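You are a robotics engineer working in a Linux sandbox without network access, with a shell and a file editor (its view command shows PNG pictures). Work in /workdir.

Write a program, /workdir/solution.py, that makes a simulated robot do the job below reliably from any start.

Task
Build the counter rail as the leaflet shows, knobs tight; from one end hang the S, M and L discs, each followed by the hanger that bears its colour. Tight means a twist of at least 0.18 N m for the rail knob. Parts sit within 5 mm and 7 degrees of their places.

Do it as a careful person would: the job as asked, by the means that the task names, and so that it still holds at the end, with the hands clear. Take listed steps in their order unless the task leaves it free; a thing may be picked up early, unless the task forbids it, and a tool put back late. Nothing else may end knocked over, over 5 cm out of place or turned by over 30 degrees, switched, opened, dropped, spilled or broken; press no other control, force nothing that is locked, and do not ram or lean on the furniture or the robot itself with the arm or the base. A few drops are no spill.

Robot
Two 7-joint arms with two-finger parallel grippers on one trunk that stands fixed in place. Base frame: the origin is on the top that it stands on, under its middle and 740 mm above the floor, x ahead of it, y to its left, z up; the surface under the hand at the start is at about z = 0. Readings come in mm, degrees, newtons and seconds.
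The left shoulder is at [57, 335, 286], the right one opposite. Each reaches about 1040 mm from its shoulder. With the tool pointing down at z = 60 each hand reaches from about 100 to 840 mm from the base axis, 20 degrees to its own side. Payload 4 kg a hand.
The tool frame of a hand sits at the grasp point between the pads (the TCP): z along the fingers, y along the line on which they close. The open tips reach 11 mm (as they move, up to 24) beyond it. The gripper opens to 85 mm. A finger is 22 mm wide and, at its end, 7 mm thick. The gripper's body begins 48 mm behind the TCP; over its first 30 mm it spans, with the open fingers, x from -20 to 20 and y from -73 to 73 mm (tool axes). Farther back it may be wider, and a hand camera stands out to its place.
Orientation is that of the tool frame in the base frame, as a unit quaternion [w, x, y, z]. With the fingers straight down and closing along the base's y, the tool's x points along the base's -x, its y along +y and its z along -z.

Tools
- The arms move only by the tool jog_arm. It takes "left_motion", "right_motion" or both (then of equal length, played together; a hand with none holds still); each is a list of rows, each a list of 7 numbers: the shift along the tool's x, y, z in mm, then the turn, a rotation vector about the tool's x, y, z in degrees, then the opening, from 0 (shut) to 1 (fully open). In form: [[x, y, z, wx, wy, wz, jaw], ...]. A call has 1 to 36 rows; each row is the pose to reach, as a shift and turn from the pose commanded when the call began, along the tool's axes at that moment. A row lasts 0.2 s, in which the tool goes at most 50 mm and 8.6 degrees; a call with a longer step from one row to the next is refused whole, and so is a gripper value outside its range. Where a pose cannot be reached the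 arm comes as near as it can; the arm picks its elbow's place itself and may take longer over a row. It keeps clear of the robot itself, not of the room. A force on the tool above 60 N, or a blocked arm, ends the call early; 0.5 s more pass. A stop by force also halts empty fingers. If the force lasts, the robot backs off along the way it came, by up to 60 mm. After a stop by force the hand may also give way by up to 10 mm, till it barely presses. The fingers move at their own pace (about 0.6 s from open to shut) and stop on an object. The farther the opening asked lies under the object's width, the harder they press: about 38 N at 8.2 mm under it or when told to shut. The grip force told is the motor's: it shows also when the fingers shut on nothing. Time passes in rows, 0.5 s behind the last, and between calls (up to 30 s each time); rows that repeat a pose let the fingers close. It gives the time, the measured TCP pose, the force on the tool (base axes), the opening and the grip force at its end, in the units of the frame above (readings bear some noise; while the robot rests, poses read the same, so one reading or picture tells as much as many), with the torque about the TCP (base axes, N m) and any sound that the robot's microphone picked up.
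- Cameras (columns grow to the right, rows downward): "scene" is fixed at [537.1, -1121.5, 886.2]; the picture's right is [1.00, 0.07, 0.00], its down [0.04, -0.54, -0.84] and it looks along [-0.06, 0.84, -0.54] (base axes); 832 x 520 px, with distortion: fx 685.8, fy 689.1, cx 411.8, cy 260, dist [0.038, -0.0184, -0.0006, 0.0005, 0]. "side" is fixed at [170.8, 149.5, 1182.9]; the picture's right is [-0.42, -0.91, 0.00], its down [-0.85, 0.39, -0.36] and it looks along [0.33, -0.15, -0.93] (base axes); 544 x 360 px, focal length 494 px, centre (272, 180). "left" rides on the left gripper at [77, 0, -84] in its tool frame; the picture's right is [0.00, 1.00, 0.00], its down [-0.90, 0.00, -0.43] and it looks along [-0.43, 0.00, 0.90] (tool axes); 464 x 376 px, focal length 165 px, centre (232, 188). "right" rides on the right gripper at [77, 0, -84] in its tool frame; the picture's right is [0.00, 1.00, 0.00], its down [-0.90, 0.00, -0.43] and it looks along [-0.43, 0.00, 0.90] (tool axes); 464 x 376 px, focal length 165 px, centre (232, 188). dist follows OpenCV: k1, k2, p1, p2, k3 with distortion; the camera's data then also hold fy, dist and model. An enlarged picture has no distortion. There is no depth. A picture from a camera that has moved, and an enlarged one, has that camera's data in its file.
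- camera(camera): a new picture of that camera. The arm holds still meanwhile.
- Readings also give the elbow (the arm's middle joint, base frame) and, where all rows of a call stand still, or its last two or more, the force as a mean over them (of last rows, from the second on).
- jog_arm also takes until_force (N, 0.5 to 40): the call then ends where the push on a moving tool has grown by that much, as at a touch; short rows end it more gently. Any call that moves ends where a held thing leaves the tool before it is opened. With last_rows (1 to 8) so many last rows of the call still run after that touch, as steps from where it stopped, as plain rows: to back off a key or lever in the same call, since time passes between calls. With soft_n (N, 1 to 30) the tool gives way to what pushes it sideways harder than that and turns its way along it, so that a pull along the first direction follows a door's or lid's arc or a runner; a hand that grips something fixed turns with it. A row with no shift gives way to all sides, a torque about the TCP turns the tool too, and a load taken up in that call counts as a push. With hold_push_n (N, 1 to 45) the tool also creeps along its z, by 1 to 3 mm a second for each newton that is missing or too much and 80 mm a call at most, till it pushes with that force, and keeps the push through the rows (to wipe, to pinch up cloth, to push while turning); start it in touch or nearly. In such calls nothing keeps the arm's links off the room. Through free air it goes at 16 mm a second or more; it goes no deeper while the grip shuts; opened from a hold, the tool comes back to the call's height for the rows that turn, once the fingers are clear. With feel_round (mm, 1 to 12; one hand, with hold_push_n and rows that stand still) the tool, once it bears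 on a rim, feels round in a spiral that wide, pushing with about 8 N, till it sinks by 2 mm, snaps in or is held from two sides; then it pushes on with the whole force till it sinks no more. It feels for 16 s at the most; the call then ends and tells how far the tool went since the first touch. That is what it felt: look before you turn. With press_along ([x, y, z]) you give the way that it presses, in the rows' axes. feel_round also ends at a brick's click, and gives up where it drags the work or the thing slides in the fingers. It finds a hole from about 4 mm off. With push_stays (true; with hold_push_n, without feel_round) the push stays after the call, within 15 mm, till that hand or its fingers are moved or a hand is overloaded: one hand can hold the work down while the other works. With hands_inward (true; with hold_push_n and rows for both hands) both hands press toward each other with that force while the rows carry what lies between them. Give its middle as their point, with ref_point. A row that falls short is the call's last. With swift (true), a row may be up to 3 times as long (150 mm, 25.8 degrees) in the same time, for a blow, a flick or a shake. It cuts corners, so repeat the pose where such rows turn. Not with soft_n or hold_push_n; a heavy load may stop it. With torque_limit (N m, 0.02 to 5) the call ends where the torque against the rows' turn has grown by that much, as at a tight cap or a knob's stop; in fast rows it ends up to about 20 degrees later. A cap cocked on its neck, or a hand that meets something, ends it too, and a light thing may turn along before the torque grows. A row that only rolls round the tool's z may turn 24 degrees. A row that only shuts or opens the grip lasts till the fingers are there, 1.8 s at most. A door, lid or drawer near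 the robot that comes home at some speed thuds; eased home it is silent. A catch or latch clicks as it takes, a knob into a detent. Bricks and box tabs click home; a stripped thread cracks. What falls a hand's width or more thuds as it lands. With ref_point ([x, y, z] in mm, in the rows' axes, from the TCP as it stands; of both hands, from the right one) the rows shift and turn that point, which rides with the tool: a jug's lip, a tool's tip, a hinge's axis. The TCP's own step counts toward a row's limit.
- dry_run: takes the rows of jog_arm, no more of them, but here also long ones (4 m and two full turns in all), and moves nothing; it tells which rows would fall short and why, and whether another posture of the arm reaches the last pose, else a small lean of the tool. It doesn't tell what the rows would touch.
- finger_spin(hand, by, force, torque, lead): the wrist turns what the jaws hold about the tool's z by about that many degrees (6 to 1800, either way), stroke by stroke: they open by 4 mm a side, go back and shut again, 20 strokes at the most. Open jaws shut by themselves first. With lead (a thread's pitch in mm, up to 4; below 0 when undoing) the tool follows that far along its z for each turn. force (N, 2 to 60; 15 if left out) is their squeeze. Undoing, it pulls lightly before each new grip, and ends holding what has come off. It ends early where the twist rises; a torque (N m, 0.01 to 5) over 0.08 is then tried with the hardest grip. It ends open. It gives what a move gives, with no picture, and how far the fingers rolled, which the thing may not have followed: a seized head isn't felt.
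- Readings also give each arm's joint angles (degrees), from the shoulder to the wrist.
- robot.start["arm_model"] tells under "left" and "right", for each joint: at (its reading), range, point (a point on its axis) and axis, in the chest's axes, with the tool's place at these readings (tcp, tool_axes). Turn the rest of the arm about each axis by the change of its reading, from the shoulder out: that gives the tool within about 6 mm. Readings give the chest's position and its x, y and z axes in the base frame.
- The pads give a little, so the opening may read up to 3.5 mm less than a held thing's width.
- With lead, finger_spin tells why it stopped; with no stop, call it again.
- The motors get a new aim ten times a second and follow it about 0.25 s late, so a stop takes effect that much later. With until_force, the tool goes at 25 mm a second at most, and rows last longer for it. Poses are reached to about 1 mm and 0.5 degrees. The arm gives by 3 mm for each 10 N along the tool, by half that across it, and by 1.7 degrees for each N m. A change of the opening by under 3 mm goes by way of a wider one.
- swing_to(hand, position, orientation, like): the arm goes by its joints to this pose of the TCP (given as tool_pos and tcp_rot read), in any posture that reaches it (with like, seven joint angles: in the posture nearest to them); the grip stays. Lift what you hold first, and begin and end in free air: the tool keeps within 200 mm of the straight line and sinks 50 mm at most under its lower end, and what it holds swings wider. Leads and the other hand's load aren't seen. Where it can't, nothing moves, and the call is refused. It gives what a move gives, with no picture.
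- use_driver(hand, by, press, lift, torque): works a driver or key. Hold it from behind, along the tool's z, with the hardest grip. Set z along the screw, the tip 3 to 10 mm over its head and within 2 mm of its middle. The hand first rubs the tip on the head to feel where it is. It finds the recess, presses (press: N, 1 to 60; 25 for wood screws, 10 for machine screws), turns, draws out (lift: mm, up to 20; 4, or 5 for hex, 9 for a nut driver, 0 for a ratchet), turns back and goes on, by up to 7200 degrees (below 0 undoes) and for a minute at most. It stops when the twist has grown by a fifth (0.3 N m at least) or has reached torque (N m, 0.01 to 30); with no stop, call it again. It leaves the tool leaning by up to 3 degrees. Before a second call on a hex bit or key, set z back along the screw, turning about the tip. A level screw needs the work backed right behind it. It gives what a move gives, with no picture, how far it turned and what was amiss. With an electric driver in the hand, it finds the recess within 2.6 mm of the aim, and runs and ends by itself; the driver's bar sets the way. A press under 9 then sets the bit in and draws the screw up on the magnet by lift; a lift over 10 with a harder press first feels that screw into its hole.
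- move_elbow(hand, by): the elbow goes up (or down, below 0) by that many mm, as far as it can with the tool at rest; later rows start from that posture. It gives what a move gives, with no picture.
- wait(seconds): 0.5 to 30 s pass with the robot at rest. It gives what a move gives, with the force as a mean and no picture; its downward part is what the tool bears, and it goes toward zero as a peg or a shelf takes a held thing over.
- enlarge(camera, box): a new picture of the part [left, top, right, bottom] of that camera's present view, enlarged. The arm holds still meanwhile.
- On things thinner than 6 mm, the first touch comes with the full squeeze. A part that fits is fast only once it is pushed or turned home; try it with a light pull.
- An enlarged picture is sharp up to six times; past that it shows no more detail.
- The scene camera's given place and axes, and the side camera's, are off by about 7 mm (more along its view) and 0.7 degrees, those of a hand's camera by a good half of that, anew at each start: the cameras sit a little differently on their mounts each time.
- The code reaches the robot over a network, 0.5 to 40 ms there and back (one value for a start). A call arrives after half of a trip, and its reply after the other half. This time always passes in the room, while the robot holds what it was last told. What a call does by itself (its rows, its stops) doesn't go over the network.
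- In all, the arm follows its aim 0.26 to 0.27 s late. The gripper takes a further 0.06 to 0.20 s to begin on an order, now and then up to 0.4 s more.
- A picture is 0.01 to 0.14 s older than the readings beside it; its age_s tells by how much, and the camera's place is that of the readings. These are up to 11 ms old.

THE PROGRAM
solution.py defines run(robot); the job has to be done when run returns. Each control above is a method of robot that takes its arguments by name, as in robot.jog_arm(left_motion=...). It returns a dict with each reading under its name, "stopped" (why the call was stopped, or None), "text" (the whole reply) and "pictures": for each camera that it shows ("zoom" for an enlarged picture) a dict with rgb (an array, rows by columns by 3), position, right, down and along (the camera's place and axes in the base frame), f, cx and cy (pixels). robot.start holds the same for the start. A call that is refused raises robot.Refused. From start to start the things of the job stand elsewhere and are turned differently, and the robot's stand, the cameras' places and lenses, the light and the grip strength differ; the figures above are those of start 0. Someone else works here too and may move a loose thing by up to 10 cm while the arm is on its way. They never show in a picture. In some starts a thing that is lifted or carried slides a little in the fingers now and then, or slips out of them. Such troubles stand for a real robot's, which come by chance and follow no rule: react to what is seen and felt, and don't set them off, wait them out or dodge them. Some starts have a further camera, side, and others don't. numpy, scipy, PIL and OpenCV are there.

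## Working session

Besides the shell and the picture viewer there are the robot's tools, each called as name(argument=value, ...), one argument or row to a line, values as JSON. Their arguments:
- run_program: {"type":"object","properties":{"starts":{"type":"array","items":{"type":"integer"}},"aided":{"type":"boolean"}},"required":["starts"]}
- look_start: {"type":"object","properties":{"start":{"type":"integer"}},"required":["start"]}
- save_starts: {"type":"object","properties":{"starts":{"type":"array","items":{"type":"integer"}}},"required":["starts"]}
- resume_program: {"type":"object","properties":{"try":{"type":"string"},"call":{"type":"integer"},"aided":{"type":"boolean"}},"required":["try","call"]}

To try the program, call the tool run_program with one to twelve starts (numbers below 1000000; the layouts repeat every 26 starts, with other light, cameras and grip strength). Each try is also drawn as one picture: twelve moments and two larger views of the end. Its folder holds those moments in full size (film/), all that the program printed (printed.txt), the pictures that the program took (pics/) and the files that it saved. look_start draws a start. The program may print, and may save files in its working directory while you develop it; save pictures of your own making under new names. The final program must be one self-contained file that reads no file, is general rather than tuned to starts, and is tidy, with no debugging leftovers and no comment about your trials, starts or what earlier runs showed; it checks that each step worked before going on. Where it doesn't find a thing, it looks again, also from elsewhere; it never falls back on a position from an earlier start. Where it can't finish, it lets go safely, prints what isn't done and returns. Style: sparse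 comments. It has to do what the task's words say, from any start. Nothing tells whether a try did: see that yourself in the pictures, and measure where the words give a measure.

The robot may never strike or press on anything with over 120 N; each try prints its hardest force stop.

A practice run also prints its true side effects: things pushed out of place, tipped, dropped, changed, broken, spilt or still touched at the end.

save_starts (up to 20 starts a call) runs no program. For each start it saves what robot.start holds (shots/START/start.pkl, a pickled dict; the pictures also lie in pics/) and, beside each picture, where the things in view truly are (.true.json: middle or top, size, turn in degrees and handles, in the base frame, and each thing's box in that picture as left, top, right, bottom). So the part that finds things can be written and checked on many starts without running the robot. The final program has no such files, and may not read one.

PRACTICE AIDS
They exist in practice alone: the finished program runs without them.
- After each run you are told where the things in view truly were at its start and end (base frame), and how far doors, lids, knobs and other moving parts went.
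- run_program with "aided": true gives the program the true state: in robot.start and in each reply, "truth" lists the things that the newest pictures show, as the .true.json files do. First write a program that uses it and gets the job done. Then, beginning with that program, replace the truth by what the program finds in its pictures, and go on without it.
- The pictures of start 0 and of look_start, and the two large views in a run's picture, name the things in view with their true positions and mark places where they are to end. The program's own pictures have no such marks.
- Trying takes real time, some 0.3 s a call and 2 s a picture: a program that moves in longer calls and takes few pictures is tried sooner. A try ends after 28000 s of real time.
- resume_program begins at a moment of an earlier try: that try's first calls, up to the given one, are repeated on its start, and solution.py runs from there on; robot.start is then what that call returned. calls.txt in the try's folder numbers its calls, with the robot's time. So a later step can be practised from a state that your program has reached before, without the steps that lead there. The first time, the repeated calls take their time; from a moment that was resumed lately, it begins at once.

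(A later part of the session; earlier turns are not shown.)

```bash
cd /workdir; cat src/c_hand.py
```

```text
# Hands

CAMERA = shift(77, 0, -84) @ turn(y=-25.5) @ turn(z=90)
FOCAL, UPPER_ARM, FOREARM, WRIST, REACH = 165.3, 420, 314, 309.5, 708
ROWS = 21


class Hand:
    def __init__(self, robot, name, readings):
        self.robot, self.name, self.readings = robot, name, readings
        self.side = 1 if name == 'left' else -1
        self.shoulder = np.array(readings['chest position']) + [60, 330 * self.side, 0]
        self.aim, self.jaw, self.posture = self.pose(), 85.0, self.read('joint angles')
        self.mount, self.other, self.holds, self.stalls = np.eye(4), None, None, 0
        grey_palm = readings['pictures'][name]['rgb'][325:372, 195:270].mean((0, 1))
        self.balance = grey_palm.mean() / grey_palm

    def read(self, what):
        return np.array(self.readings[f'{self.name}_{what}'], float)

    def pose(self):
        T = shift(*self.read('tool_pos'))
        T[:3, :3] = Rotation.from_quat(np.roll(self.read('tcp_rot'), -1)).as_matrix()
        return T

    def call(self, control, **arguments):
        try:
            reply = getattr(self.robot, control)(**arguments)
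        except self.robot.Refused as refusal:
            raise Trouble(f'{control} was refused: {refusal}')
        self.readings.update(reply)
        return reply

    def bearing(self, T):
        x, y, _ = T[:3, 3] - self.shoulder
        return np.degrees(np.arctan2(y, x))

    def forearm(self, T):
        """The places of the elbow, if it is up, and of the wrist."""
        wrist = apply(T, [0, 0, -WRIST])
        length, way = norm(wrist - self.shoulder), unit(wrist - self.shoulder)
        along = (length ** 2 + UPPER_ARM ** 2 - FOREARM ** 2) / (2 * length)
        return self.shoulder + along * way + np.sqrt(max(UPPER_ARM ** 2 - along ** 2, 0)) * unit(UP - way * way[2]), wrist

    def wrist_angles(self, T):
        """The twist of the forearm, the bend of the wrist and the roll of the hand."""
        elbow, wrist = self.forearm(T)
        x, y, z = unit(wrist - elbow) @ T[:3, :3]
        twist = angle(np.cross(UP, wrist - self.shoulder), np.cross(wrist - elbow, T[:3, 2]))
        return twist, np.degrees(np.arccos(z)), np.degrees(np.arctan2(y, x))

    def overbent(self, T):
        return max(abs(self.wrist_angles(T)[1] - 66) - 51, 0)

    def strain(self, T):
        """How awkward the pose is; infinite where it is out of reach."""
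        if not 250 < norm(apply(T, [0, 0, -WRIST]) - self.shoulder) < REACH + 0.1 or norm((self.drawn_in(T) - T)[:3, 3]) > 5:
            return np.inf
        twist, bend, roll = np.abs(self.wrist_angles(T))
        if twist > 125 or not 15 < bend < 117 or roll > 168:
            return np.inf
        return 0.05 * roll + max(roll - 130, 0) + max(bend - 100, 32 - bend, 0) + max(twist - 80, 0) / 2

    def drawn_in(self, T):
        """T, moved level until it is in reach, with the elbow ahead of the shoulder, and clear of the other shoulder."""
        arm, off = apply(T, [0, 0, -WRIST]) - self.shoulder, apply(T, [0, 0, -60]) - self.other.shoulder
        least, most = np.sqrt(np.maximum([FOREARM ** 2 - (UPPER_ARM - arm[2]) ** 2, REACH ** 2 - arm[2] ** 2], 0))
        excess = norm(arm[:2]) - min(max(norm(arm[:2]), least + 40), most)
        lack = np.interp(off[2], [-80, -45, 0], [124, 131, 136]) - norm(off[:2])
        return shift(*unit(off[:2]) * max(lack, 0) - unit(arm[:2]) * excess) @ T

    def path(self, start, goal, speed, spin, unwind=False):
        """Poses 0.2 s apart, kept within reach. With `unwind` the hand rolls the way round that the wrist has room for."""
        goal = self.drawn_in(goal)
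        yaw0, yaw1 = heading(start @ turn(y=180)), heading(goal @ turn(y=180))
        yaw = wrap(yaw1 - yaw0)
        if unwind:
            yaws = yaw + np.array([0, -360, 360])
            roll = -self.side * self.read('joint angles')[6] if start is self.aim else self.wrist_angles(start)[2]
            rolls = roll + yaws - wrap(self.bearing(goal) - self.bearing(start))
            rolls += wrap(self.wrist_angles(goal)[2] - rolls)
            yaw = yaws[np.argmin(abs(yaws) + 100 * np.maximum(abs(rolls) - 176, 0))]
        way = goal[:3, 3] - start[:3, 3]

        def leaning(along):
            """The hand's lean either turns along with its yaw, or keeps its direction."""
            def yawed(T, by):
                return turn(z=by) @ T if along else T @ turn(z=-by)
            lean = between(yawed(start, -yaw0), yawed(goal, -yaw1))[3:]
            rows = int(np.ceil(5 * max(norm(way) / speed, (norm(lean) + abs(yaw)) / spin, 0.1)))
            return [self.drawn_in(placed(yawed(turn(*lean * t) @ yawed(start, -yaw0), yaw0 + yaw * t), start[:3, 3] + way * t))
                    for t in np.arange(1, rows + 1) / rows]

        poses = leaning(True) if abs(yaw) < 20 else min(map(leaning, (True, False)), key=lambda poses: max(map(self.overbent, poses[::3])))
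        return spaced([start if start is self.aim else self.drawn_in(start)] + poses, 42) or poses

    def play(self, poses, **options):
        """Runs through the poses; tells whether a touch ended that early."""
        while poses:
            part, poses = poses[:ROWS], poses[ROWS:]
            rows = [[*between(np.eye(4), inv(self.aim) @ T).tolist(), self.jaw / 85] for T in part]
            reply = self.call('jog_arm', **{f'{self.name}_motion': rows}, **options)
            start, self.aim, now = self.aim, part[-1], self.pose()
            touched = 'as much as was asked' in (reply['stopped'] or '')
            short = 'out of reach' in reply['text'] and norm(between(self.aim, now)) > 2
            if touched:
                line = [nudged(A, between(A, B) * t) for A, B in zip([start] + part, part) for t in np.linspace(0, 1, 9)]
                self.aim = min(line, key=lambda T: norm(between(T, now) * [1, 1, 1, 2, 2, 2]))
            elif short or reply['stopped'] or 'hold_push_n' in options:
                self.aim = now
            if self.holds and abs(self.width() - self.holds) > 0.3 * self.holds + 0.8:
                raise Trouble('the part slipped in the fingers')
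            self.stalls += short
            if short or (reply['stopped'] and not touched):
                raise Trouble(reply['stopped'] or next(line for line in reply['text'].splitlines() if 'out of reach' in line))
            if touched:
                return True
        return False

    def move(self, goal, speed=60, spin=38, **options):
        return self.play(self.path(self.aim, goal, speed, spin), **options)

    def way(self, start, goal):
        """The poses of a move through free air."""
        return self.path(start, goal, 110 if self.holds else 180, 38, True)

    def glide(self, poses, **options):
        """Like play, in free air: the elbow is put up again whenever it has sunk."""
        for first in range(0, len(poses), ROWS):
            if self.play(poses[first:first + ROWS], **options):
                return True
            if self.read('elbow')[2] < self.forearm(self.aim)[0][2] - 30:
                self.call('move_elbow', hand=self.name, by=400)
        return False

    def travel(self, goal):
        self.glide(self.way(self.aim, goal))

    def tangled(self):
        turning, lifting, _, _, twist, bend, _ = self.read('joint angles')
        return self.stalls > 2 or lifting < 0 or bend < 0 or abs(turning) > 150 or abs(twist) > 150

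    def points(self, T):
        """Points on the hand and the arm."""
        elbow, wrist = self.forearm(T)
        arm = dense([(self.shoulder + elbow) / 2, elbow, wrist], 30)[:, None] + 26 * grid((-1, 1), (-1, 1), (-1, 1))
        return np.vstack([apply(T, hand_points(round(self.holds or self.jaw))), *arm])

    def touch(self, goal, force, speed=12):
        return self.move(goal, speed, 10, until_force=force)

    def rest(self):
        self.play([self.aim] * 2)

    def swing(self, goal, like=None):
        """Goes by the joints. Going to the aim itself undoes the drift that stops leave between it and the robot's."""
        like = self.read('joint angles') if like is None else like
        quaternion = np.roll(Rotation.from_matrix(goal[:3, :3]).as_quat(), 1)
        self.call('swing_to', hand=self.name, position=goal[:3, 3].tolist(), orientation=quaternion.tolist(), like=like.tolist())
        self.aim = goal

    def open(self, width):
        self.holds, self.jaw = None, min(width, 85)
        self.play([self.aim] * 4)

    def grip(self, width):
        self.jaw = 0.0
        self.play([self.aim] * 5)
        if abs(self.width() - width) > 0.12 * width + 1:
            raise Trouble(f'the fingers closed to {self.width()} mm, not to {width}')
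        self.holds = width

    def width(self):
        return float(self.read('gripper_width'))

    def faces(self, point):
        x, y, z = apply(inv(self.pose() @ CAMERA), point)
        return abs(x) < 1.45 * z and abs(y) < 1.15 * z

    def look(self, point=None, size=None):
        """A picture, enlarged to show `size` mm round the point if that is given."""
        if point is None:
            picture = self.call('camera', camera=self.name)['pictures'][self.name]
        else:
            x, y, z = apply(inv(self.pose() @ CAMERA @ self.mount), point)
            z = max(z, 20)
            half = np.clip(FOCAL * size / z / 2, 31.4, 187) * np.array([464 / 376, 1])
            middle = np.clip(np.array([232, 188]) + FOCAL * np.array([x, y]) / z, half, [464, 376] - half)
            picture = self.call('enlarge', camera=self.name, box=[*(middle - half).tolist(), *(middle + half).tolist()])['pictures']['zoom']
        return View(picture, (self, self.other), self)
```

```bash
cd /workdir; cat src/d_parts.py
```

```text
# Parts

@dataclasses.dataclass(eq=False)
class Grasp:
    tool: np.ndarray
    width: float
    gap: float
    cost: float = 0


def pinches(frame, width, room, depths, leans=(0,), cost=0):
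    """Grasps that close along the frame's y and come in along its z, leaned about y. The tips pass its origin by one of
    the `depths`, the first for choice."""
    return [Grasp(frame @ turn(y=lean) @ turn(z=flip) @ shift(z=depth - fingertips(width)), width, min(width + room, 85),
                  cost + abs(lean) + 3 * (depths[0] - depth))
            for depth in depths for lean in leans for flip in (0, 180)]


def corner_pinches(frame, width, room, depths, leans, cost=0):
    """Like pinches, for a flat thing: the lowest corner of the leaning pads passes the origin by one of the `depths`."""
    return [grasp for depth in depths for lean in leans
            for grasp in pinches(frame @ shift(-2 * np.sign(lean), 0, depth) @ turn(y=lean) @ shift(11 * np.sign(lean)), width, room, [0],
                                 cost=cost + abs(lean) + 3 * (depths[0] - depth))]


def agree(first, second):
    """Whether two hands can come to and leave one part with these grasps."""
    if angle(first.tool[:3, 2], second.tool[:3, 2]) < 55:
        return False
    for mover, holder in ((first, second), (second, first)):
        points = apply(inv(mover.tool) @ holder.tool, hand_points(round(holder.width)))
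        if any(inside(gripper(mover.gap), points + back * UP, 9) for back in (0, 20, 45)):
            return False
    return True


class Part:
    """`grasps` serve for mounting, `spare` only for picking up and handing over. Heights are above the table: `stowed`
    in the kit, `seated` on the rail. `turns` are the yaws that look alike. `sure` is the support that proves a pose.
    `lanes` run along the rail, so far to the side of where the approach begins."""
    turns, swings, lanes, holder, sure = (0, 180), (-16, -7, 7, 16), (95, -105), NOTHING, 0.33

    def __init__(self, name, station):
        self.name, self.station = name, station
        self.pose = self.hand = self.held = self.grasp = None
        self.failed = []
        self.grasps, self.spare = ([dataclasses.replace(grasp, tool=turn(z=yaw) @ grasp.tool) for grasp in grasps for yaw in self.turns]
                                   for grasps in (self.grasps, self.spare))

    def approach(self):
        """The way to the seat, as poses relative to it."""
        return [shift(z=self.entry)]

    def admits(self, grasp):
        points = apply(inv(grasp.tool), self.shape.points)
        return not any(inside(gripper(grasp.gap), points + back * UP, 0) for back in (0, 20, 45))


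class Upright(Part):
    shape, turns, sure = UPRIGHT, (0, 90, 180, 270), 0.5
    stowed, seated, lift, entry, push, play = 191, 195, 40, 38, 10, 3
    holder = block((-18, -18, -180), (18, 18, -155))
    grasps = (pinches(shift(z=-15) @ down(0), 16, 26, [14.5]) + pinches(shift(z=-30) @ down(0), 16, 20, [8], (15, 30), 10)
              + sum((pinches(shift(z=z) @ down(0), 16, 20, (12, -1, -3), (45, 55), 10 + abs(z + 85) / 3) for z in (-85, -50)), []))
    spare = sum((corner_pinches(shift(z=z) @ turn(y=90), 16, 20, (12, 7, 4), range(-40, 41, 20), abs(z + 88)) for z in range(-13, -170, -25)), [])


class Bar(Part):
    shape, sure = BAR, 0.53
    stowed, seated, lift, entry, push, play = 29, 205, 36, 38, 4, 3
    holder = np.vstack([block((x - 7, -24, -18), (x + 7, 24, -4)) for x in (-97, 97)])
    grasps = sum((pinches(shift(x) @ down(0), 8, 26, (14, 9, 5), (0, -20, 20), abs(x)) for x in (0, -30, 30)), [])
    spare = sum((corner_pinches(shift(x) @ turn(x=roll), width, 20, (14, 9, 5), range(-40, 41, 20), abs(x))
                 for x in (0, -30, 30, -55, 55) for roll, width in ((0, 8), (90, 20), (180, 8))), [])


class Knob(Part):
    shape, turns, swings, sure = KNOB, range(0, 360, 20), (), 0.4
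    stowed, seated, lift, entry, push, play = 25, 229, 30, 19, 4, 8.5
    grasps = pinches(down(0), 27.6, 20, [9])
    spare = sum((pinches(turn(y=lean) @ down(roll), 27.6, 20, [8 if lean < 30 else 3], cost=lean ** 2 / 100 + 4 * abs(roll))
                 for lean in range(8, 180, 8) for roll in (0, -45, 45, 90)), [])


class Disc(Part):
    lanes = (0,)
    stowed, seated, lift, entry, push, play = 48, 202, 50, 60, 4, 8
    holder = block((-10, -26, -37), (10, 26, -15))
    grasps = sum((pinches(turn(x=a) @ shift(z=23) @ down(90), 4, 17, (13.5, 2), cost=a) for a in (0, 6, 12, 20, 30, 40, 55)), [])
    spare = (sum((pinches(turn(x=a) @ shift(z=23) @ down(90), 4, 17, (13.5, 2)) for a in range(70, 146, 15)), [])
             + sum((corner_pinches(turn(x=a) @ turn(y=90), 76, 9, (6, 2.2, 1.2, 0.2), range(-42, 43, 14), 20 + abs(a) / 3) for a in range(-60, 61, 15)), []))

    def __init__(self, colour):
        super().__init__(f'{colour} disc', None)
        self.colour, self.shape = colour, disc_shape(colour)


class Hanger(Part):
    turns, lanes, sure = (0,), (10, 25), 0.47
    stowed, seated, lift, entry, push, play = 138.5, 191.5, 70, 13.5, 3, 3
    holder = np.vstack([block((-11, y - 8, -127), (11, y + 8, -75)) for y in (-80, 80)])
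    grasps = sum((pinches(shift(0, 24.6, 7) @ turn(x=-26) @ down(90), 6, 22, [13.5], [lean], 3 * abs(lean)) for lean in (0, -7, 7)), [])

    def __init__(self, colour, span, station):
        self.shape = hanger_shape(colour, span)
        self.spare = sum((corner_pinches(shift(z=-51) @ turn(z=yaw) @ turn(y=90), 14, 18, (10, 6, 4), range(-36, 37, 18)) for yaw in (0, 90, 180, 270)), [])
        outline = np.array([(0, y, z) for y, z in hanger_outline(span)])
        bottom = [outline[[4, 5]], outline[4] * [[1, 1, 1], [1, 0.6, 1]], outline[4] * [[1, -1, 1], [1, 1, 1]]]
        for a, b in (outline[[0, 1]], outline[[1, 2]], *bottom):
            wire_frame = shift(*(a + b) / 2) @ aligned([0, 1, 0], b - a) @ turn(z=90)
            for side, roll in itertools.product((0, 180), range(0, 360, 30)):
                self.spare += corner_pinches(turn(z=side) @ wire_frame @ turn(x=roll), 6, 16, (10, 2.8, 1.3), range(-36, 37, 18), 10 + abs(a + b)[1] / 4)
        super().__init__(f'{colour} hanger', station)

    def approach(self):
        """The hanger's arm dives under the bar, then the hook swings over it."""
        way = ((90, 145, 38), (52, 126, 38), (19, 82, 35), (3.8, 54.5, 30), (-0.5, 32.3, 25), (1, 17.5, 12), (1, self.entry, 0))
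        return [shift(0, y, z) @ turn(x=tilt) for y, z, tilt in way]


LETTERS = {'S': [(6.5, 28), (0, 31), (-7.5, 26), (-4, 22.5), (4, 21), (7.5, 17), (0, 12), (-7.5, 15)],
           'M': [(-8, 12), (-8, 31), (0, 18.5), (8, 31), (8, 12)], 'L': [(-6.5, 31), (-6.5, 12.3), (8, 12.3)]}


def letter_merits(disc, views):
    """For each letter, how much its strokes stand out from the disc's colour."""
    merits = dict.fromkeys(LETTERS, 0)
    for view in views:
        eye = unit(apply(inv(disc.pose), view.frame()[:3, 3]))
        for letter, strokes in LETTERS.items():
            points = [apply(disc.pose, np.c_[np.full(len(p), 2), p] * [np.sign(eye[0]), np.sign(eye[0]), 1])
                      for p in (grid(range(-12, 13, 2), range(12, 34, 2)), dense(strokes, 1))]
            if view.sees(points[0]).all():
                face, stroke = (sample(view.ink(disc.colour), view.project(p[None])).mean() for p in points)
                merits[letter] += abs(eye[0]) * face * (face - stroke)
    return merits


def tilted_knob(pose, views):
    """The knob's pose and support. Its underside is where a dark hole shows in an even, paler ring; where none does,
    it stands upright unless its outline speaks for a tilt."""
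    ways = unit(np.random.default_rng(0).normal(size=(5000, 3)))
    across, middles, merits = unit(np.cross(ways, UP)), pose[:3, 3] + 13.8 * ways, np.zeros(len(ways))
    circles = arc(1, 0, 315, 8) @ np.stack([across, np.cross(ways, across)], 1)
    for view in views:
        hole, ring = (sample(np.log(view.rgb().sum(2)), view.project(middles[:, None] + radius * circles)) for radius in (1.5, 5.8))
        facing = ramp(ways @ unit(view.frame()[:3, 3] - pose[:3, 3]), 0.1, 0.3) * view.sees(middles)
        merits += facing * np.clip(ring.min(1) - hole.max(1) - np.ptp(ring, axis=1) / 2, 0, 0.3)

    def best(undersides, tilt):
        return fit(KNOB, [placed(aligned(-UP, way), pose[:3, 3]) for way in undersides], views, (3, 3, 3, tilt, tilt, tilt))

    if merits.max() > 0.1:
        return best([ways[merits > 0.7 * merits.max()].mean(0)], 2)
    upright, tilted = best([-UP], 2), best(ways[ways[:, 2] < 0.4][:30], 15)
    return tilted if tilted[1] > upright[1] + 0.06 else upright


# Room

BOARD, FOOT_TOP = 11, 41
FOOT_BLOCK = block((-220, -55, FOOT_TOP - 14), (220, 55, FOOT_TOP), 14)
LEAFLET = np.array([(x, 140 + z / 2, z) for x, z in grid(range(-290, 291, 20), range(0, 271, 15))])


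class Room:
    """What a hand, its arm and its load have to keep clear of."""

    def __init__(self, hand, foot, points):
        self.hand, self.foot, self.to_foot, self.points, self.tree = hand, foot, inv(foot), points, cKDTree(points)

    def ground(self, points):
        x, y, _ = apply(self.to_foot, points).T
        return np.where((abs(x) < 220) & (abs(y) < 55), FOOT_TOP, BOARD * ((abs(x) < 420) & (abs(y + 20) < 160))) - self.to_foot[2, 3]

    def near(self, points, margin):
        return margin > 0 and np.isfinite(self.tree.query(points, distance_upper_bound=margin)[0]).any()

    def free(self, tool, jaw, margin, load=NOTHING):
        boxes = gripper(jaw)
        outline, (elbow, wrist) = apply(tool, np.vstack([corners(boxes), load])), self.hand.forearm(tool)
        off_table = abs(apply(self.to_foot, np.vstack([outline, wrist]))[:, 0]).max() > 630
        at_trunk = (any(norm(point[:2]) < 130 and point[2] < 480 for point in np.linspace(tool[:3, 3], wrist, 5))
                    or (norm(apply(tool, load)[:, :2], axis=1) < 80).any())
        return not (off_table or at_trunk or (outline[:, 2] - self.ground(outline)).min() < margin or self.near(apply(tool, load), margin)
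                    or inside(boxes, apply(inv(tool), self.points), margin) or self.near(dense([self.hand.shoulder, elbow, wrist], 40), 55))


class Trip:
    """Plans and makes the moves of a hand, with fingers so wide and with its load, through the room."""

    def __init__(self, room, width, load):
        self.room, self.hand, self.width, self.load = room, room.hand, width, load

    def clear(self, poses, margin, sliding=False):
        """With `sliding` there is also room for the load to slide down."""
        return all(self.room.free(T, self.width, margin, np.vstack([self.load, self.load - 15 * T[2, :3]]) if sliding else self.load) for T in poses)

    def through(self, *corners, speed=60):
        return [T for start, end in zip(corners, corners[1:]) for T in self.hand.path(start, end, speed, 38, True)]

    def way_out(self, T):
        """A pose near T from which the way up is free."""
        steps = [(*step, up) for radius in (90, 200) for up in (0, 40) for step in arc(radius, -90, 225, 8)]
        asides = [T, T @ shift(z=-110)] + [shift(*self.room.foot[:3, :3] @ step) @ T for step in steps]
        return next((aside for margin in (3, -3) for aside in asides if aside is T or self.hand.strain(aside) < np.inf
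                     if self.clear(self.through(T, aside, at_height(aside, max(aside[2, 3], 480))), margin)), T)

    def crossing(self, first, last):
        """The ends of a free way across: level and as low as may be, or straight where that spares the wrist."""
        lowest = max(first[2, 3], last[2, 3])
        for margin, z in itertools.product((22, 10), np.arange(lowest, max(560, lowest + 50), 15)):
            level = at_height(first, z), at_height(last, z)
            if self.clear(self.through(*level, speed=100), margin, sliding=True) and self.clear(self.through(level[1], last), margin / 2 - 14):
                ways = [level] + [(first, last)] * self.clear(self.through(first, last), margin, sliding=True)
                return min(ways, key=lambda ends: max(map(self.hand.overbent, self.through(first, *ends, last))))
        raise Trouble('there is no clear way')

    def skimming(self, *corners):
        """Poses over these corners that rise only where they must; None if there are none."""
        first, last = corners[0], corners[-1]
        track, levels = [first] + self.through(*corners, speed=100), np.arange(min(first[2, 3], last[2, 3]), 560, 10)
        margins = [min(16, *(3 + norm((T - end)[:2, 3]) / 6 for end in (first, last))) for T in track]
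        needs = [next((z for z in levels if self.clear([self.hand.drawn_in(at_height(T, z))], margin, sliding=True)), np.inf)
                 for T, margin in zip(track, margins)]
        if max(needs) == np.inf:
            return None
        heights = ndimage.grey_closing([first[2, 3], *ndimage.maximum_filter(needs, 3), last[2, 3]], 7, mode='nearest')
        heights[[0, -1]] = first[2, 3], last[2, 3]
        poses = [self.hand.drawn_in(at_height(T, z)) for T, z in zip([first, *track, last], heights)]
        return spaced(poses, 25) if self.clear(spaced(poses[1:-1], 8), 2) and self.clear(spaced(poses, 8), -3) else None

    def skim(self, last, lanes):
        """Takes a low way to the pose, by one of the lanes if it is far along the rail; tells whether there was one."""
        first, foot = self.hand.aim, self.room.foot
        along = np.clip(apply(inv(foot), first[:3, 3])[0], -230, 230) - apply(inv(foot), last[:3, 3])[0]
        ways = [self.skimming(first, *(shift(*foot[:3, :2] @ [x, y]) @ last for x in (along, 0)), last) for y in lanes if abs(along) > 100]
        way = min(filter(None, ways), key=lambda way: sum(T[2, 3] for T in way), default=None) or self.skimming(first, last)
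        self.follow(way or [])
        return way is not None

    def follow(self, poses):
        """Where there is little room, the hand feels its way."""
        roomy = [self.room.free(T, self.width, 12, self.load) for T in [self.hand.aim] + poses]
        for fast, run in itertools.groupby(zip(poses, roomy, roomy[1:]), lambda step: step[1] and step[2]):
            if self.hand.glide([T for T, _, _ in run], **{} if fast else {'until_force': 10}):
                raise Trouble('the hand met something on its way')

    def to(self, end):
        if norm(between(self.hand.aim, self.hand.drawn_in(end))) > 0.5:
            self.follow(self.hand.way(self.hand.aim, end))
```

```bash
cd /workdir; cat src/e_job.py
```

```text
# Finding things

POSTS = {'left': shift(320, 300, 350) @ turn(z=242) @ turn(y=-25) @ down(0),
         'right': shift(-330, -340, 400) @ turn(z=25) @ turn(y=-60) @ down(180)}
RIGHT_STANDS = [shift(-200, -60, 320) @ down(60), shift(-200, -40, 320) @ turn(x=-20) @ down(170), shift(-160, -60, 320) @ down(260)]
LEFT_STANDS = [shift(330, 210, 345) @ turn(x=-15) @ down(130), shift(360, 60, 345) @ down(90), shift(150, 70, 330) @ turn(y=-28) @ down(90),
               shift(200, -30, 345) @ down(90), shift(20, -110, 320) @ turn(x=-10) @ down(90), shift(-180, -30, 345) @ down(90),
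               shift(-360, 40, 345) @ down(90), shift(-200, 130, 345) @ turn(y=25) @ down(90), shift(-100, 0, 320) @ turn(y=-22) @ down(20),
               shift(0, 80, 345) @ down(90), shift(60, 0, 320) @ turn(x=-22) @ down(190)]
INKS = ('blue', 'green', 'red', 'yellow', 'dark', 'metal', 'plumb')
HOVER, DOUBT = 70, 0.28


class Job:
    def __init__(self, robot):
        self.readings = dict(robot.start)
        self.hands = self.left, self.right = [Hand(robot, name, self.readings) for name in ('left', 'right')]
        self.left.other, self.right.other = self.right, self.left
        self.uprights, self.knobs = ([kind(f'{side} {kind.__name__.lower()}', x) for side, x in zip(('first', 'second'), SOCKETS)] for kind in (Upright, Knob))
        self.bar, self.discs, self.hangers = Bar('bar', 0), [Disc(colour) for colour in ('yellow', 'green', 'red')], []
        self.foot, self.fixtures, self.background, self.tight = None, None, None, set()

    @property
    def parts(self):
        return [*self.uprights, self.bar, *self.knobs, *self.discs, *self.hangers]

    def lost(self):
        return [part for part in self.parts if part.pose is None]

    def load(self, hand):
        return next((part for part in self.parts if part.hand is hand), None)

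    def find_foot(self):
        """Finds the foot and calibrates the hand cameras on it; gives the views of the kit taken on the way."""
        owners = {hand.name: hand for hand in self.hands}
        views = [View(picture, self.hands, owners.get(name)) for name, picture in self.readings['pictures'].items()]
        for hand in self.hands:
            hand.travel(at_height(hand.aim, 345))
        for attempt in range(3):
            foot = Survey(views, shift(550) @ turn(z=90), ['wood']).search(FOOT, 0)[0][0]
            foot = foot @ turn(z=180 * (foot[:2, 1] @ foot[:2, 3] > 0))
            sockets, kit = [], []
            for hand, stand in [(self.right, T) for T in RIGHT_STANDS + [POSTS['right']]] + [(self.left, T) for T in LEFT_STANDS]:
                hand.travel(foot @ shift(y=-15 * attempt) @ stand)
                hand.rest()
                kit += self.overview(hand)
                if -350 < stand[0, 3] < 300:
                    sockets += [hand.look(apply(foot, point), size + 30 * attempt) for point, size in FOOT.close_ups]
            try:
                self.foot = calibrate(self.hands, foot, sockets)
                return kit
            except Trouble:
                views += kit
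                self.left.travel(foot @ LEFT_STANDS[0])
        raise Trouble('the foot was not found')

    def find_kit(self):
        views = self.find_foot()
        self.fixtures = apply(self.foot, np.vstack([FOOT_BLOCK, LEAFLET]))
        survey = Survey(views, self.foot, INKS)
        survey.keep_to_board()
        self.seek(survey, trusting=True)
        self.find_lost()
        views += [self.right.look(disc.pose[:3, 3], 125) for disc in self.discs]
        merits = {disc: letter_merits(disc, views) for disc in self.discs}
        self.discs = max(itertools.permutations(self.discs), key=lambda discs: sum(merits[disc][letter] for disc, letter in zip(discs, 'SML')))
        note('letters', None, str([(disc.colour, [round(float(m), 2) for m in merits[disc].values()]) for disc in self.discs]))
        for disc, span, x, next_x in zip(self.discs, (107, 122, 137), NOTCHES[::2], NOTCHES[1::2]):
            disc.station = x
            self.hangers.append(Hanger(disc.colour, span, next_x))
        self.seek(survey, trusting=True)
        self.fixtures = np.vstack([self.fixtures] + [apply(part.pose, part.holder) for part in self.parts if part.pose is not None])
        self.background, survey.views = survey, None

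    def find_lost(self):
        for aside in ((0, 0), (25, 30), (-25, -30), (-30, 25), (30, -25)):
            if self.lost():
                survey = Survey(self.look_over([shift(*aside) @ stand for stand in LEFT_STANDS]), self.foot, INKS)
                if self.background:
                    survey.discount(self.background)
                self.seek(survey)
        if self.lost():
            raise DeadEnd(f'the {self.lost()[0].name} was not found')

    def overview(self, hand):
        return [hand.look(), hand.look(apply(hand.pose(), [0, 0, 320]), 520)]

    def look_over(self, stands):
        """Views of the table from these stands. Parts that have moved are measured anew, or count as lost."""
        self.park(self.right)
        views = self.overview(self.right)
        for stand in stands:
            self.go(self.left, self.foot @ stand)
            self.left.rest()
            views += self.overview(self.left)
        for part in self.parts:
            fast = self.in_place(part) and (part in self.uprights or self.tight and part in (self.bar, *self.knobs))
            if part.pose is not None and not fast:
                pose, score = fit(part.shape, [part.pose], views[1::2], (2, 2, 2, 2, 2, 2))
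                note('still', part, pose, score)
                if score < part.sure or norm(pose[:3, 3] - part.pose[:3, 3]) > 3:
                    self.inspect(part, part.pose)
        return views

    def plausible(self, part, pose):
        """Whether the part could rest so: on something, and not in it."""
        room, points = self.room(self.left, part, alone=True), apply(pose, part.shape.points)
        heights = points[:, 2] - room.ground(points)
        others = [apply(other.pose, other.shape.points) for other in self.parts if other is not part and other.pose is not None]
        sunk = (heights < -8) | (cKDTree(np.vstack(others + [np.zeros(3)])).query(points)[0] < 5)
        return sunk.mean() < 0.3 and (heights.min() < 20 or room.near(points, 20))

    def guesses(self, survey, part, height=None):
        """The likeliest poses of the part in the survey, as (merit, support, pose)."""
        views, spread = survey.views[1::2], (6, 6, 6, 6, 6, 10) if height is None else (6, 6, 2, 2, 2, 10)
        twins = part.shape.twins[0] if isinstance(part, (Upright, Hanger)) else [np.eye(4)]
        trials = [(*fit(part.shape, [pose @ twin for twin in twins], views, spread), merit) for pose, merit in survey.search(part.shape, height)]
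        trials = sorted((trial for trial in trials if self.plausible(part, trial[0])), key=lambda trial: -trial[1] ** 2 * trial[2])[:3]
        trials = [(*settle(part.shape, pose, views, spread), merit) for pose, score, merit in trials if score > 0.6 * trials[0][1]]
        return [(merit * score ** 2, score, pose) for pose, score, merit in trials]

    def seek(self, survey, trusting=False):
        """Finds the lost parts. With `trusting`, a clear match of a part that stands as in the kit needs no closer look."""
        survey.erase(FOOT, self.foot)
        for part in self.parts:
            if part.pose is not None:
                survey.erase(part.shape, part.pose)
        standing = {}
        for part in self.lost():
            standing[part] = self.guesses(survey, part, part.stowed)
            _, score, pose = max(standing[part], key=lambda guess: guess[0], default=(0, 0, None))
            note('seek', part, pose, score)
            if trusting and score > part.sure:
                part.pose = pose
                survey.erase(part.shape, pose)
        for part in self.lost():
            tried, guesses = [], [guess for guess in standing[part] if self.plausible(part, guess[2])] + self.guesses(survey, part)
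            if part.station is not None:
                pose, score = fit(part.shape, [self.foot @ shift(part.station, 0, part.seated)], survey.views[1::2], (2, 2, 4, 4, 4, 4))
                guesses += [(1, score, pose)] * int(score > part.sure and self.plausible(part, pose))
            for _, score, pose in sorted(guesses, key=lambda guess: -guess[0])[:4]:
                note('guess', part, pose, score)
                points = apply(pose, part.shape.points)
                if score > 0.08 and all(tree.query(points)[0].mean() > 5 for tree in tried) and self.inspect(part, pose):
                    survey.erase(part.shape, part.pose)
                    break
                tried.append(cKDTree(points))
            else:
                part.sure = max(part.sure - 0.04, DOUBT)
        for pair in (self.uprights, self.knobs):
            if not any(part.pose is None or self.in_place(part) for part in pair):
                pair[0].pose, pair[1].pose = sorted((part.pose for part in pair), key=lambda T: (inv(self.foot) @ T)[0, 3])

    def vantage(self, hand, part, azimuth):
        """A free pose from which the hand's camera sees the part from about that side."""
        point, options = apply(part.pose, part.shape.points.mean(0)), []
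        room, around = self.room(hand), self.room(hand, part)
        lowest = 260 if self.lost() or not self.hangers else 0
        for distance, slant, aside in itertools.product((230, 320, 420), (50, 35, 20), (0, -30, 30)):
            side = turn(z=azimuth + aside)
            way = (side @ turn(y=slant))[:3, 2]
            hidden = around.near(point + np.outer(range(25, distance, 6), way), 8)
            for lean, yaw in itertools.product((0, 20, 40), range(0, 360, 45)):
                tool = side @ turn(y=lean) @ down(yaw)
                tool = placed(tool, point + distance * way - apply(tool, CAMERA[:3, 3]))
                x, y, z = apply(inv(tool @ CAMERA), point)
                if abs(x) < 0.7 * z and -0.7 * z < y < 0.1 * z and tool[2, 3] > lowest:
                    options.append((distance / 5 - slant + abs(aside) / 2 + lean / 3 + 100 * hidden + hand.strain(tool), tool))
        for cost, tool in sorted(options, key=lambda option: option[0]):
            if cost < np.inf and all(room.free(shift(z=up) @ tool, 85, 25) for up in (0, 70, 140)):
                return tool
        raise Trouble('there is no view from that side')

    def inspect(self, part, guess):
        """Looks at a likely place from several sides; sets the part's pose, and tells whether it is there."""
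        part.pose, views, sides = guess, [], [0, 90, 180, 270]
        for hand in self.hands:
            for side in list(sides) if len(sides) > 1 else ():
                with contextlib.suppress(Trouble):
                    self.untangle(hand)
                    self.park(hand.other)
                    self.go(hand, self.vantage(hand, part, side))
                    hand.rest()
                    views += self.close_views(part, [hand])
                    sides.remove(side)
        pose, score = settle(part.shape, guess, views, (5, 5, 5, 4, 4, 4), part.shape.twins) if views else (None, 0)
        for _ in range(2 * (part in self.knobs and score > 0)):
            pose, score = tilted_knob(pose, views)
        note('inspect', part, pose, score, views)
        if score < part.sure or not self.plausible(part, pose):
            part.pose = None
            return False
        part.pose, part.sure = pose, min(part.sure, max(score - 0.15, DOUBT))
        return True

    def close_views(self, part, hands=None):
        spots = [(apply(part.pose, point), size) for point, size in part.shape.close_ups]
        return [hand.look(point, size) for hand in hands or self.hands for point, size in spots if hand.faces(point)]

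    def spot(self, part, spread=(4, 4, 1.5, 3, 3, 5), hands=None, count=5, axes=np.eye(4)):
        """Measures a part that is at rest; gives how far it is from where it was thought to be."""
        views = self.close_views(part, hands)
        pose, score = fit(part.shape, scattered(part.pose, spread, count, axes), views, spread, axes) if views else (None, 0)
        note('spot', part, pose, score, views)
        if score < part.sure - 0.1 * bool(hands):
            part.pose = None
            raise Trouble(f'the {part.name} is not where it was')
        moved, part.pose = norm(pose[:3, 3] - part.pose[:3, 3]), pose
        return moved

    def feel(self, part):
        """Measures how the part sits in the fingers, where it may have slid or swung."""
        hand = part.hand
        hand.rest()
        tool, spread = hand.pose(), (4, 0.7, 4, 0.7, 5 if part.swings else 0.1, 1)
        part.pose = tool @ part.held
        views = self.close_views(part)
        fall = tool[:3, 1] * tool[2, 1] - UP
        slides = [shift(*fall * by) @ part.pose for by in (0, 7, 14, 22, 30)]
        swings = [tool @ turn(y=swing) @ inv(tool) @ T for T in slides[:2] for swing in part.swings]
        pose, score = fit(part.shape, slides + swings, views, spread, tool)
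        if score < part.sure + 0.1:
            swings = [tool @ turn(y=swing) @ inv(tool) @ T for T in slides for swing in range(-96, 97, 8) if part.swings]
            pose, score = fit(part.shape, scattered(pose, (9, 1, 9, 3, spread[4], 3), 20, tool) + swings, views, spread, tool)
        note('feel', part, pose, score, views, float(hand.read('force')[2]), hand.width())
        if score < part.sure - 0.05:
            self.put_down(part)
            part.pose = None
            raise Trouble(f'the {part.name} is not seen in the hand')
        part.pose, part.held, hand.holds = pose, inv(tool) @ pose, hand.width()

    # Moving about

    def room(self, hand, without=None, alone=False):
        """With `alone` the other hand is taken to be parked."""
        points = [apply(part.pose, part.shape.points) for part in self.parts if part is not without and part.pose is not None]
        other = hand.other.points(self.post(hand.other) if alone else hand.other.aim)
        return Room(hand, self.foot, np.vstack([self.fixtures, other, *points]))

    def post(self, hand):
        return hand.drawn_in(self.foot @ POSTS[hand.name])

    def go(self, hand, goal, jaw=None, lanes=()):
        """Takes the hand to the goal: out, across and in. A load stays as low as there is room for."""
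        part = self.load(hand)
        trip = Trip(self.room(hand, part), hand.holds or max(hand.jaw, jaw or 0), apply(part.held, part.shape.points[::2]) if part else NOTHING)
        if not (part and trip.skim(goal, lanes)):
            first, last = trip.way_out(hand.aim), trip.way_out(goal)
            trip.to(first)
            if not (part and trip.skim(last, lanes)):
                start, end = trip.crossing(first, last)
                trip.to(start)
                hand.jaw = jaw or hand.jaw
                trip.to(end)
                trip.to(last)
        trip.to(goal)
        hand.stalls = 0
< truncated lines 260-308 >
...tool in tools)), None)

    # Picking up and regrasping

    def wishes(self, part):
        """(hand, grasps, test of a grasp), those first that leave the fewest regrasps before the part can be mounted."""
        room, every = self.room(self.left, part, alone=True), part.grasps + part.spare

        @functools.cache
        def mountable(grasp):
            return self.best_seat(part, inv(grasp.tool), room, 1) is not None

        def passable(grasp):
            return part not in self.knobs and any(agree(grasp, last) and mountable(last) for last in part.grasps)

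        wishes = [(self.left, part.grasps, mountable), (self.right, every, passable), (self.left, every, bool), (self.right, every, bool)]
        return [wish for wish in wishes if wish[0] is not part.hand]

    def opening(self, part, grasp, room):
        """How wide the fingers may be on their way to the grasp; None if they don't fit there."""
        tool = part.pose @ grasp.tool
        if part.hand and not agree(Grasp(inv(part.held), part.hand.holds, part.hand.holds + 12), grasp):
            return None
        return next((gap for gap in (grasp.gap, grasp.width + 8) if room.free(tool, grasp.width + 1, -0.5)
                     and all(room.free(tool @ shift(z=-back), gap, min(back / 8 - 0.5, 3)) for back in (0, 20, 45, HOVER))), None)

    def choose(self, part):
        """The best (hand, grasp, opening) for taking the part."""
        for hand, grasps, suits in self.wishes(part):
            options, room = [], self.room(hand, alone=not part.hand)
            for grasp in grasps:
                tool = part.pose @ grasp.tool
                lean, failures = angle(tool[:3, 2], -UP), sum(norm(between(tool, other)) < 12 for other in part.failed)
                if lean < (105 if part.hand else 72) and failures < 2:
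                    strain = max(hand.strain(tool), hand.strain(hand.drawn_in(tool @ shift(z=-HOVER))))
                    options.append((grasp.cost + strain + 30 * failures + lean ** 2 / (400 if part.hand else 100), grasp))
            for cost, grasp in sorted(options, key=lambda option: option[0]):
                gap = self.opening(part, grasp, room) if cost < np.inf else None
                if gap and suits(grasp):
                    return hand, grasp, gap
        return None, None, None

    def pick(self, part):
        """Takes the part from where it lies, or from the other hand; tells whether there was a grasp for that."""
        giver = part.hand
        for _ in range(5):
            hand, grasp, gap = self.choose(part)
            if hand is None:
                return False
            note('choose', part, hand.name, part.pose @ grasp.tool, grasp.width, grasp.cost)
            part.failed.append(part.pose @ grasp.tool)
            if not giver:
                self.park(hand.other)
            self.go(hand, part.pose @ grasp.tool @ shift(z=-HOVER), gap)
            hand.rest()
            if self.spot(part, (4, 4, 4 if giver else 1.5, 3, 3, 5)) < 5:
                tool = hand.drawn_in(part.pose @ grasp.tool)
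                hand.swing(hand.drawn_in(tool @ shift(z=-HOVER)))
                if hand.touch(tool, 8, speed=25):
                    if norm(hand.aim[:3, 3] - tool[:3, 3]) > 4:
                        raise Trouble('the fingers met something')
                    hand.move(hand.aim @ shift(z=-1))
                if self.spot(part, (1.5, 1.5, 0.3, 0.5, 0.5, 1), self.hands if giver else [hand], 2, hand.aim) < 2.5:
                    break
                hand.move(hand.aim @ shift(z=-HOVER))
            part.failed.pop()
        else:
            raise Trouble(f'the {part.name} does not keep still')
        pose, part.pose = part.pose, None
        hand.grip(grasp.width)
        part.pose, part.hand, part.grasp, part.held = pose, hand, grasp, inv(hand.pose()) @ pose
        part.held[1, 3] = inv(grasp.tool)[1, 3]
        part.failed.pop()
        if giver:
            self.withdraw(giver, 12)
            self.park(giver)
        elif not self.on_stud(part):
            self.lift(part)
        return True

    def lift(self, part):
        hand, pose = part.hand, part.pose
        others = cKDTree(np.vstack([apply(other.pose, other.shape.points) for other in self.parts if other is not part]))
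        rising = np.vstack([apply(shift(z=up) @ pose, part.shape.points) for up in np.arange(18, part.lift, 4)])
        lift = part.lift if others.query(rising, distance_upper_bound=3)[0].min() > 3 else 13
        if hand.touch(shift(z=lift) @ hand.aim, 12, speed=25):
            raise Trouble(f'the {part.name} is caught')

    def withdraw(self, hand, room):
        hand.open(hand.width() + room)
        hand.move(hand.aim @ shift(z=-HOVER))
        hand.rest()

    def release(self, part, room=14):
        hand, part.hand = part.hand, None
        part.pose = hand.pose() @ part.held
        self.withdraw(hand, room)

    def meeting(self, part, grasp):
        """The pose of the part, over the rail, that suits both the hand that holds it and the one that is to take it."""
        giver = part.hand
        tools = {giver: inv(part.held), giver.other: grasp.tool}
        facing = aligned(tools[self.right][:3, 2] - tools[self.left][:3, 2], [0, 1, 0]) @ shift(*-tools[giver][:3, 3])
        options = []
        for x, z, yaw, roll, pitch in itertools.product((0, -80), (340, 400, 450), (0, -30, 30), (0, -25, 25), range(0, 360, 30)):
            pose = shift(self.foot[0, 3] + x, 0, z) @ turn(z=yaw) @ turn(x=roll) @ turn(y=pitch) @ facing
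            leans = np.array([angle((pose @ tool)[:3, 2], -UP) for tool in tools.values()])
            if leans.max() < 100:
                strain = sum(hand.strain(pose @ tool @ shift(z=-back)) for hand, tool in tools.items() for back in (0, HOVER))
                options.append((strain + z / 10 + (leans ** 2).sum() / 400, pose))
        rooms, load = {hand: self.room(hand, part, alone=True) for hand in self.hands}, apply(part.held, part.shape.points)
        return next((pose for cost, pose in sorted(options, key=lambda option: option[0]) if cost < np.inf
                     and all(rooms[hand].free(pose @ tool, 85, 40, load[:None if hand is giver else 0]) for hand, tool in tools.items())), None)

    def offer(self, part):
        """Holds the part out so that the other hand can take it by a better grasp; tells whether there is one."""
        giver = part.hand
        self.park(giver.other)
        own = Grasp(inv(part.held), giver.holds, giver.holds + 18)
        for _, grasps, suits in self.wishes(part):
            for grasp in sorted(grasps, key=lambda grasp: grasp.cost):
                pose = self.meeting(part, grasp) if agree(own, grasp) and part.admits(grasp) and suits(grasp) else None
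                if pose is not None:
                    note('offer', part, giver.name, pose @ own.tool, pose @ grasp.tool)
                    self.go(giver, pose @ own.tool)
                    self.feel(part)
                    return True
        return False

    def put_down(self, part):
        """Sets the part on a free place of the board within easy reach; a knob as nearly upright as the hand can lean."""
        hand, room = part.hand, self.room(part.hand, part)
        load = apply(part.held, part.shape.points)
        wanted = placed(aligned(part.pose[:3, 2], UP) @ hand.aim if part in self.knobs else hand.aim, [0, 0, 0])
        axis, lean = unit(np.cross(wanted[:3, 2], -UP)), angle(wanted[:3, 2], -UP)
        spots = sorted(apply(self.foot, grid(range(-360, 361, 30), (-120, -100, -20, 100), [BOARD])), key=lambda spot: norm(spot - part.pose[:3, 3]))
        spots = [spot for spot in spots if not room.near(spot, 45) and self.left.strain(placed(down(self.left.bearing(shift(*spot)) + 180), spot + 120 * UP)) < np.inf]

        def fits(hand, tool):
            return all(room.free(T, part.grasp.gap, 3) and hand.strain(T) < 40 for T in (tool, tool @ shift(z=-HOVER)))

        for picky, most, spot, yaw in itertools.product((True, False), (68, 58, 48, 30, 0), spots, sorted(range(-150, 181, 30), key=abs)):
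            level = turn(z=yaw) @ turn(*axis * max(lean - most, 0)) @ wanted
            points = apply(level, load)
            tool = shift(*spot - [*points[:, :2].mean(0), points[:, 2].min()]) @ level
            again = shift(*spot + 14 * UP) @ turn(z=yaw + 180) @ turn(*axis * (lean - 45)) @ wanted @ shift(z=-20)
            if fits(hand, shift(z=4) @ tool) and (lean < most + 10 or not picky or any(fits(self.left, again @ turn(z=flip)) for flip in (0, 180))):
                if all(room.free(shift(z=up) @ tool, hand.holds, 3, load) for up in (4, 40, 100, 160)):
                    note('put', part, tool @ part.held, lean, most)
                    self.go(hand, shift(z=30) @ tool)
                    hand.touch(shift(z=-6) @ tool, 3, speed=20)
                    self.release(part, 20)
                    if part in self.knobs and lean > 30:
                        self.inspect(part, part.pose)
                    return
        raise Trouble('there is no free place')

    # Mounting

    def lower(self, part, seat):
        """Lowers the part into its seat by feel, and tries a little to the side where it sticks."""
        hand, rng = self.left, np.random.default_rng(1)
        for attempt, aside in enumerate([(0, 0)] * 2 + [*arc(1.5, 0, 300, 6), *arc(2.8, 30, 330, 6)]):
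            twist = rng.choice([-0.3, 0, 0.3]) * (attempt > 1)
            target = seat @ shift(*aside) @ turn(z=twist) @ inv(part.held)
            hand.move(at_height(target, hand.aim[2, 3]))
            hand.touch(shift(z=-5) @ target, part.push)
            gap = hand.pose()[2, 3] - target[2, 3]
            note('lower', part, hand.pose() @ part.held, attempt, gap)
            if gap < part.play:
                return
            hand.move(shift(z=7) @ hand.aim, speed=25)
            hand.swing(hand.aim)
            if attempt % 4 == 0:
                self.feel(part)
        if part in self.knobs:
            self.put_down(part)
            part.pose = None
        raise Trouble(f'the {part.name} does not go in')

    def tighten(self, knob):
        hand = self.left
        for _ in range(2):
            hand.play([hand.aim @ knob.held @ turn(z=-10 * k) @ inv(knob.held) for k in range(1, 16)], hold_push_n=4)
        knob.held = inv(hand.pose()) @ placed(hand.pose() @ knob.held, [*self.seat(knob)[:2, 3], (hand.pose() @ knob.held)[2, 3]])
        for _ in range(6):
            reply = hand.call('finger_spin', hand=hand.name, by=1800, lead=1.0, force=20, torque=0.28)
            hand.aim, hand.holds, hand.jaw = hand.pose(), None, hand.width()
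            note('spin', knob, hand.aim @ knob.held, reply['text'].splitlines()[-1][-110:])
            if 'rose to the torque asked for' in reply['text']:
                self.tight.add(knob)
                break

    def mount(self, part, seat):
        hand = self.left
        if part in self.knobs:
            part.held = placed(turn(y=180), part.held[:3, 3])
            seat = placed(turn(z=hand.bearing(seat) - 25), seat[:3, 3])
        way = [seat @ T for T in part.approach()]
        gaps = [norm(between(inv(seat) @ T, inv(seat) @ part.pose)[1:]) for T in way]
        if part in self.hangers and min(gaps) < 40 and abs((inv(self.foot) @ part.pose)[0, 3]) < SOCKETS[1]:
            way = way[np.argmin(gaps):]
        else:
            self.go(hand, way[0] @ inv(part.held), lanes=part.lanes)
        if len(way) > 5:
            self.feel(part)
        for pose in way[:-4]:
            hand.move(pose @ inv(part.held), speed=90, spin=20)
        hand.swing(hand.aim)
        self.feel(part)
        if part in self.knobs:
            part.held = placed(turn(y=180), part.held[:3, 3])
        for pose in way[-4:]:
            if hand.touch(pose @ inv(part.held), 5, speed=20):
                note('touched', part, hand.pose() @ part.held)
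        self.lower(part, seat)
        self.finish(part)

    def finish(self, part):
        if part in self.knobs:
            self.tighten(part)
        self.release(part)
        self.spot(part, (2, 2, 4, 3, 3, 4))

    def advance(self, part):
        """One step toward mounting the part, from whatever state it is in."""
        if not part.hand:
            if self.lost():
                return self.find_lost()
            if not self.pick(part):
                raise DeadEnd(f'the {part.name} cannot be reached')
        if self.on_stud(part) and part.hand is self.left and part.grasp in part.grasps:
            return self.finish(part)
        self.feel(part)
        if part.hand is self.left and part.grasp in part.grasps:
            seat = self.best_seat(part, part.held, self.room(self.left, part, alone=True), -4)
            if seat is not None:
                self.park(self.right)
                return self.mount(part, seat)
        if part in self.knobs or not (self.offer(part) and self.pick(part)):
            self.put_down(part)

    def recover(self):
        """Finds out which hand still holds its part, and opens the others a little."""
        for hand in self.hands:
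            part = self.load(hand)
            if part and hand.jaw == 0 and hand.width() > 2:
                hand.holds = hand.width()
            else:
                if part:
                    part.hand = part.pose = None
                if hand.jaw == 0:
                    hand.open(hand.width() + 16)
            self.untangle(hand)

    def build(self):
        self.find_kit()
        steps, checked = collections.Counter(), False
        while True:
            part = next((part for part in self.parts if not self.in_place(part)), None)
            if part is None and checked:
                return
            steps[part] += 1
            if steps[part] > 14:
                raise DeadEnd('it does not get any further')
            try:
                self.recover()
                if part is None:
                    self.look_over(LEFT_STANDS[-3:])
                else:
                    self.advance(part)
                checked = part is None
            except Trouble as trouble:
                print(f'{part.name if part else "last look"}: {trouble}')

    def leave(self):
        """Sets down what a hand still holds, and takes the hands away."""
        if self.fixtures is None:
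            return
        self.recover()
        for part in self.parts:
            if part.hand:
                part.pose = part.hand.pose() @ part.held
                self.put_down(part)
        for hand in self.hands:
            self.park(hand)


def run(robot):
    job = Job(robot)
    for stage in (job.build, job.leave):
        try:
            stage()
        except (Trouble, DeadEnd) as trouble:
            print(f'Stopped, as {trouble}.')
    undone = [part.name for part in job.parts if not job.in_place(part)] + ['hangers'] * (not job.hangers)
    print('Not done: ' + ', '.join(undone) if undone else 'The rail is built and hung.')
```

```bash
cd /workdir; sed -n 255,312p src/e_job.py
```

```text
                hand.jaw = jaw or hand.jaw
                trip.to(end)
                trip.to(last)
        trip.to(goal)
        hand.stalls = 0

    def park(self, hand):
        if norm(between(hand.aim, self.post(hand))) > 5:
            self.go(hand, self.post(hand))
            hand.rest()

    def untangle(self, hand):
        """Brings an arm whose joints have wound up back to its first posture."""
        if hand.tangled():
            with contextlib.suppress(Trouble):
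                hand.touch(hand.aim @ shift(z=-HOVER), 10, speed=25)
                hand.touch(at_height(hand.aim, max(hand.aim[2, 3], 430)), 10, speed=25)
            hand.stalls = 0
            hand.swing(hand.drawn_in(at_height(self.post(hand), 430)), hand.posture)

    def seat(self, part):
        """Where the part belongs, given how the parts under it stand."""
        x, y, yaw = part.station, 0, 0
        tops = [(inv(self.foot) @ upright.pose)[:2, 3] for upright in self.uprights if upright.pose is not None]
        if part is self.bar:
            (x, y), yaw = np.mean(tops, 0), np.degrees(np.arctan2(*(tops[1] - tops[0])[::-1]))
        elif part in self.knobs:
            x, y = tops[self.knobs.index(part)]
        elif part not in self.uprights:
            bar = inv(self.foot) @ self.bar.pose
            yaw = wrap(2 * heading(bar)) / 2
            x, y, _ = apply(placed(turn(z=yaw), bar[:3, 3]), [x, 0, 0])
        return self.foot @ shift(x, y, part.seated) @ turn(z=yaw)

    def in_place(self, part):
        if part.pose is None or part.hand or part.station is None:
            return False
        seat = self.foot @ shift(part.station, 0, part.seated)
        errors = [between(seat @ turn(z=yaw), part.pose) for yaw in part.turns]
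        askew = min(norm(error[3:]) for error in errors)
        return norm(errors[0][:3]) < 4.2 and (part in self.tight if part in self.knobs else askew < 6)

    def on_stud(self, part):
        return part in self.knobs and norm(between(self.seat(part), part.pose)[:3] * [1, 1, 0.3]) < 4

    def best_seat(self, part, held, room, margin):
        """Of the seats that look alike, the one that suits the left arm best with the part held so; None if none does."""
        options = []
        for yaw in part.turns:
            seat = self.seat(part) @ turn(z=yaw)
            tools = [seat @ T @ inv(held) for T in (*part.approach(), shift(z=part.play))]
            options.append((max(map(self.left.strain, [*map(self.left.drawn_in, tools[:-6]), *tools[-6:]])), seat, tools))
        return next((seat for strain, seat, tools in sorted(options, key=lambda option: option[0])
                     if strain < np.inf and all(room.free(tool, part.grasps[0].width + 10, margin) for tool in tools)), None)

    # Picking up and regrasping

    def wishes(self, part):
```

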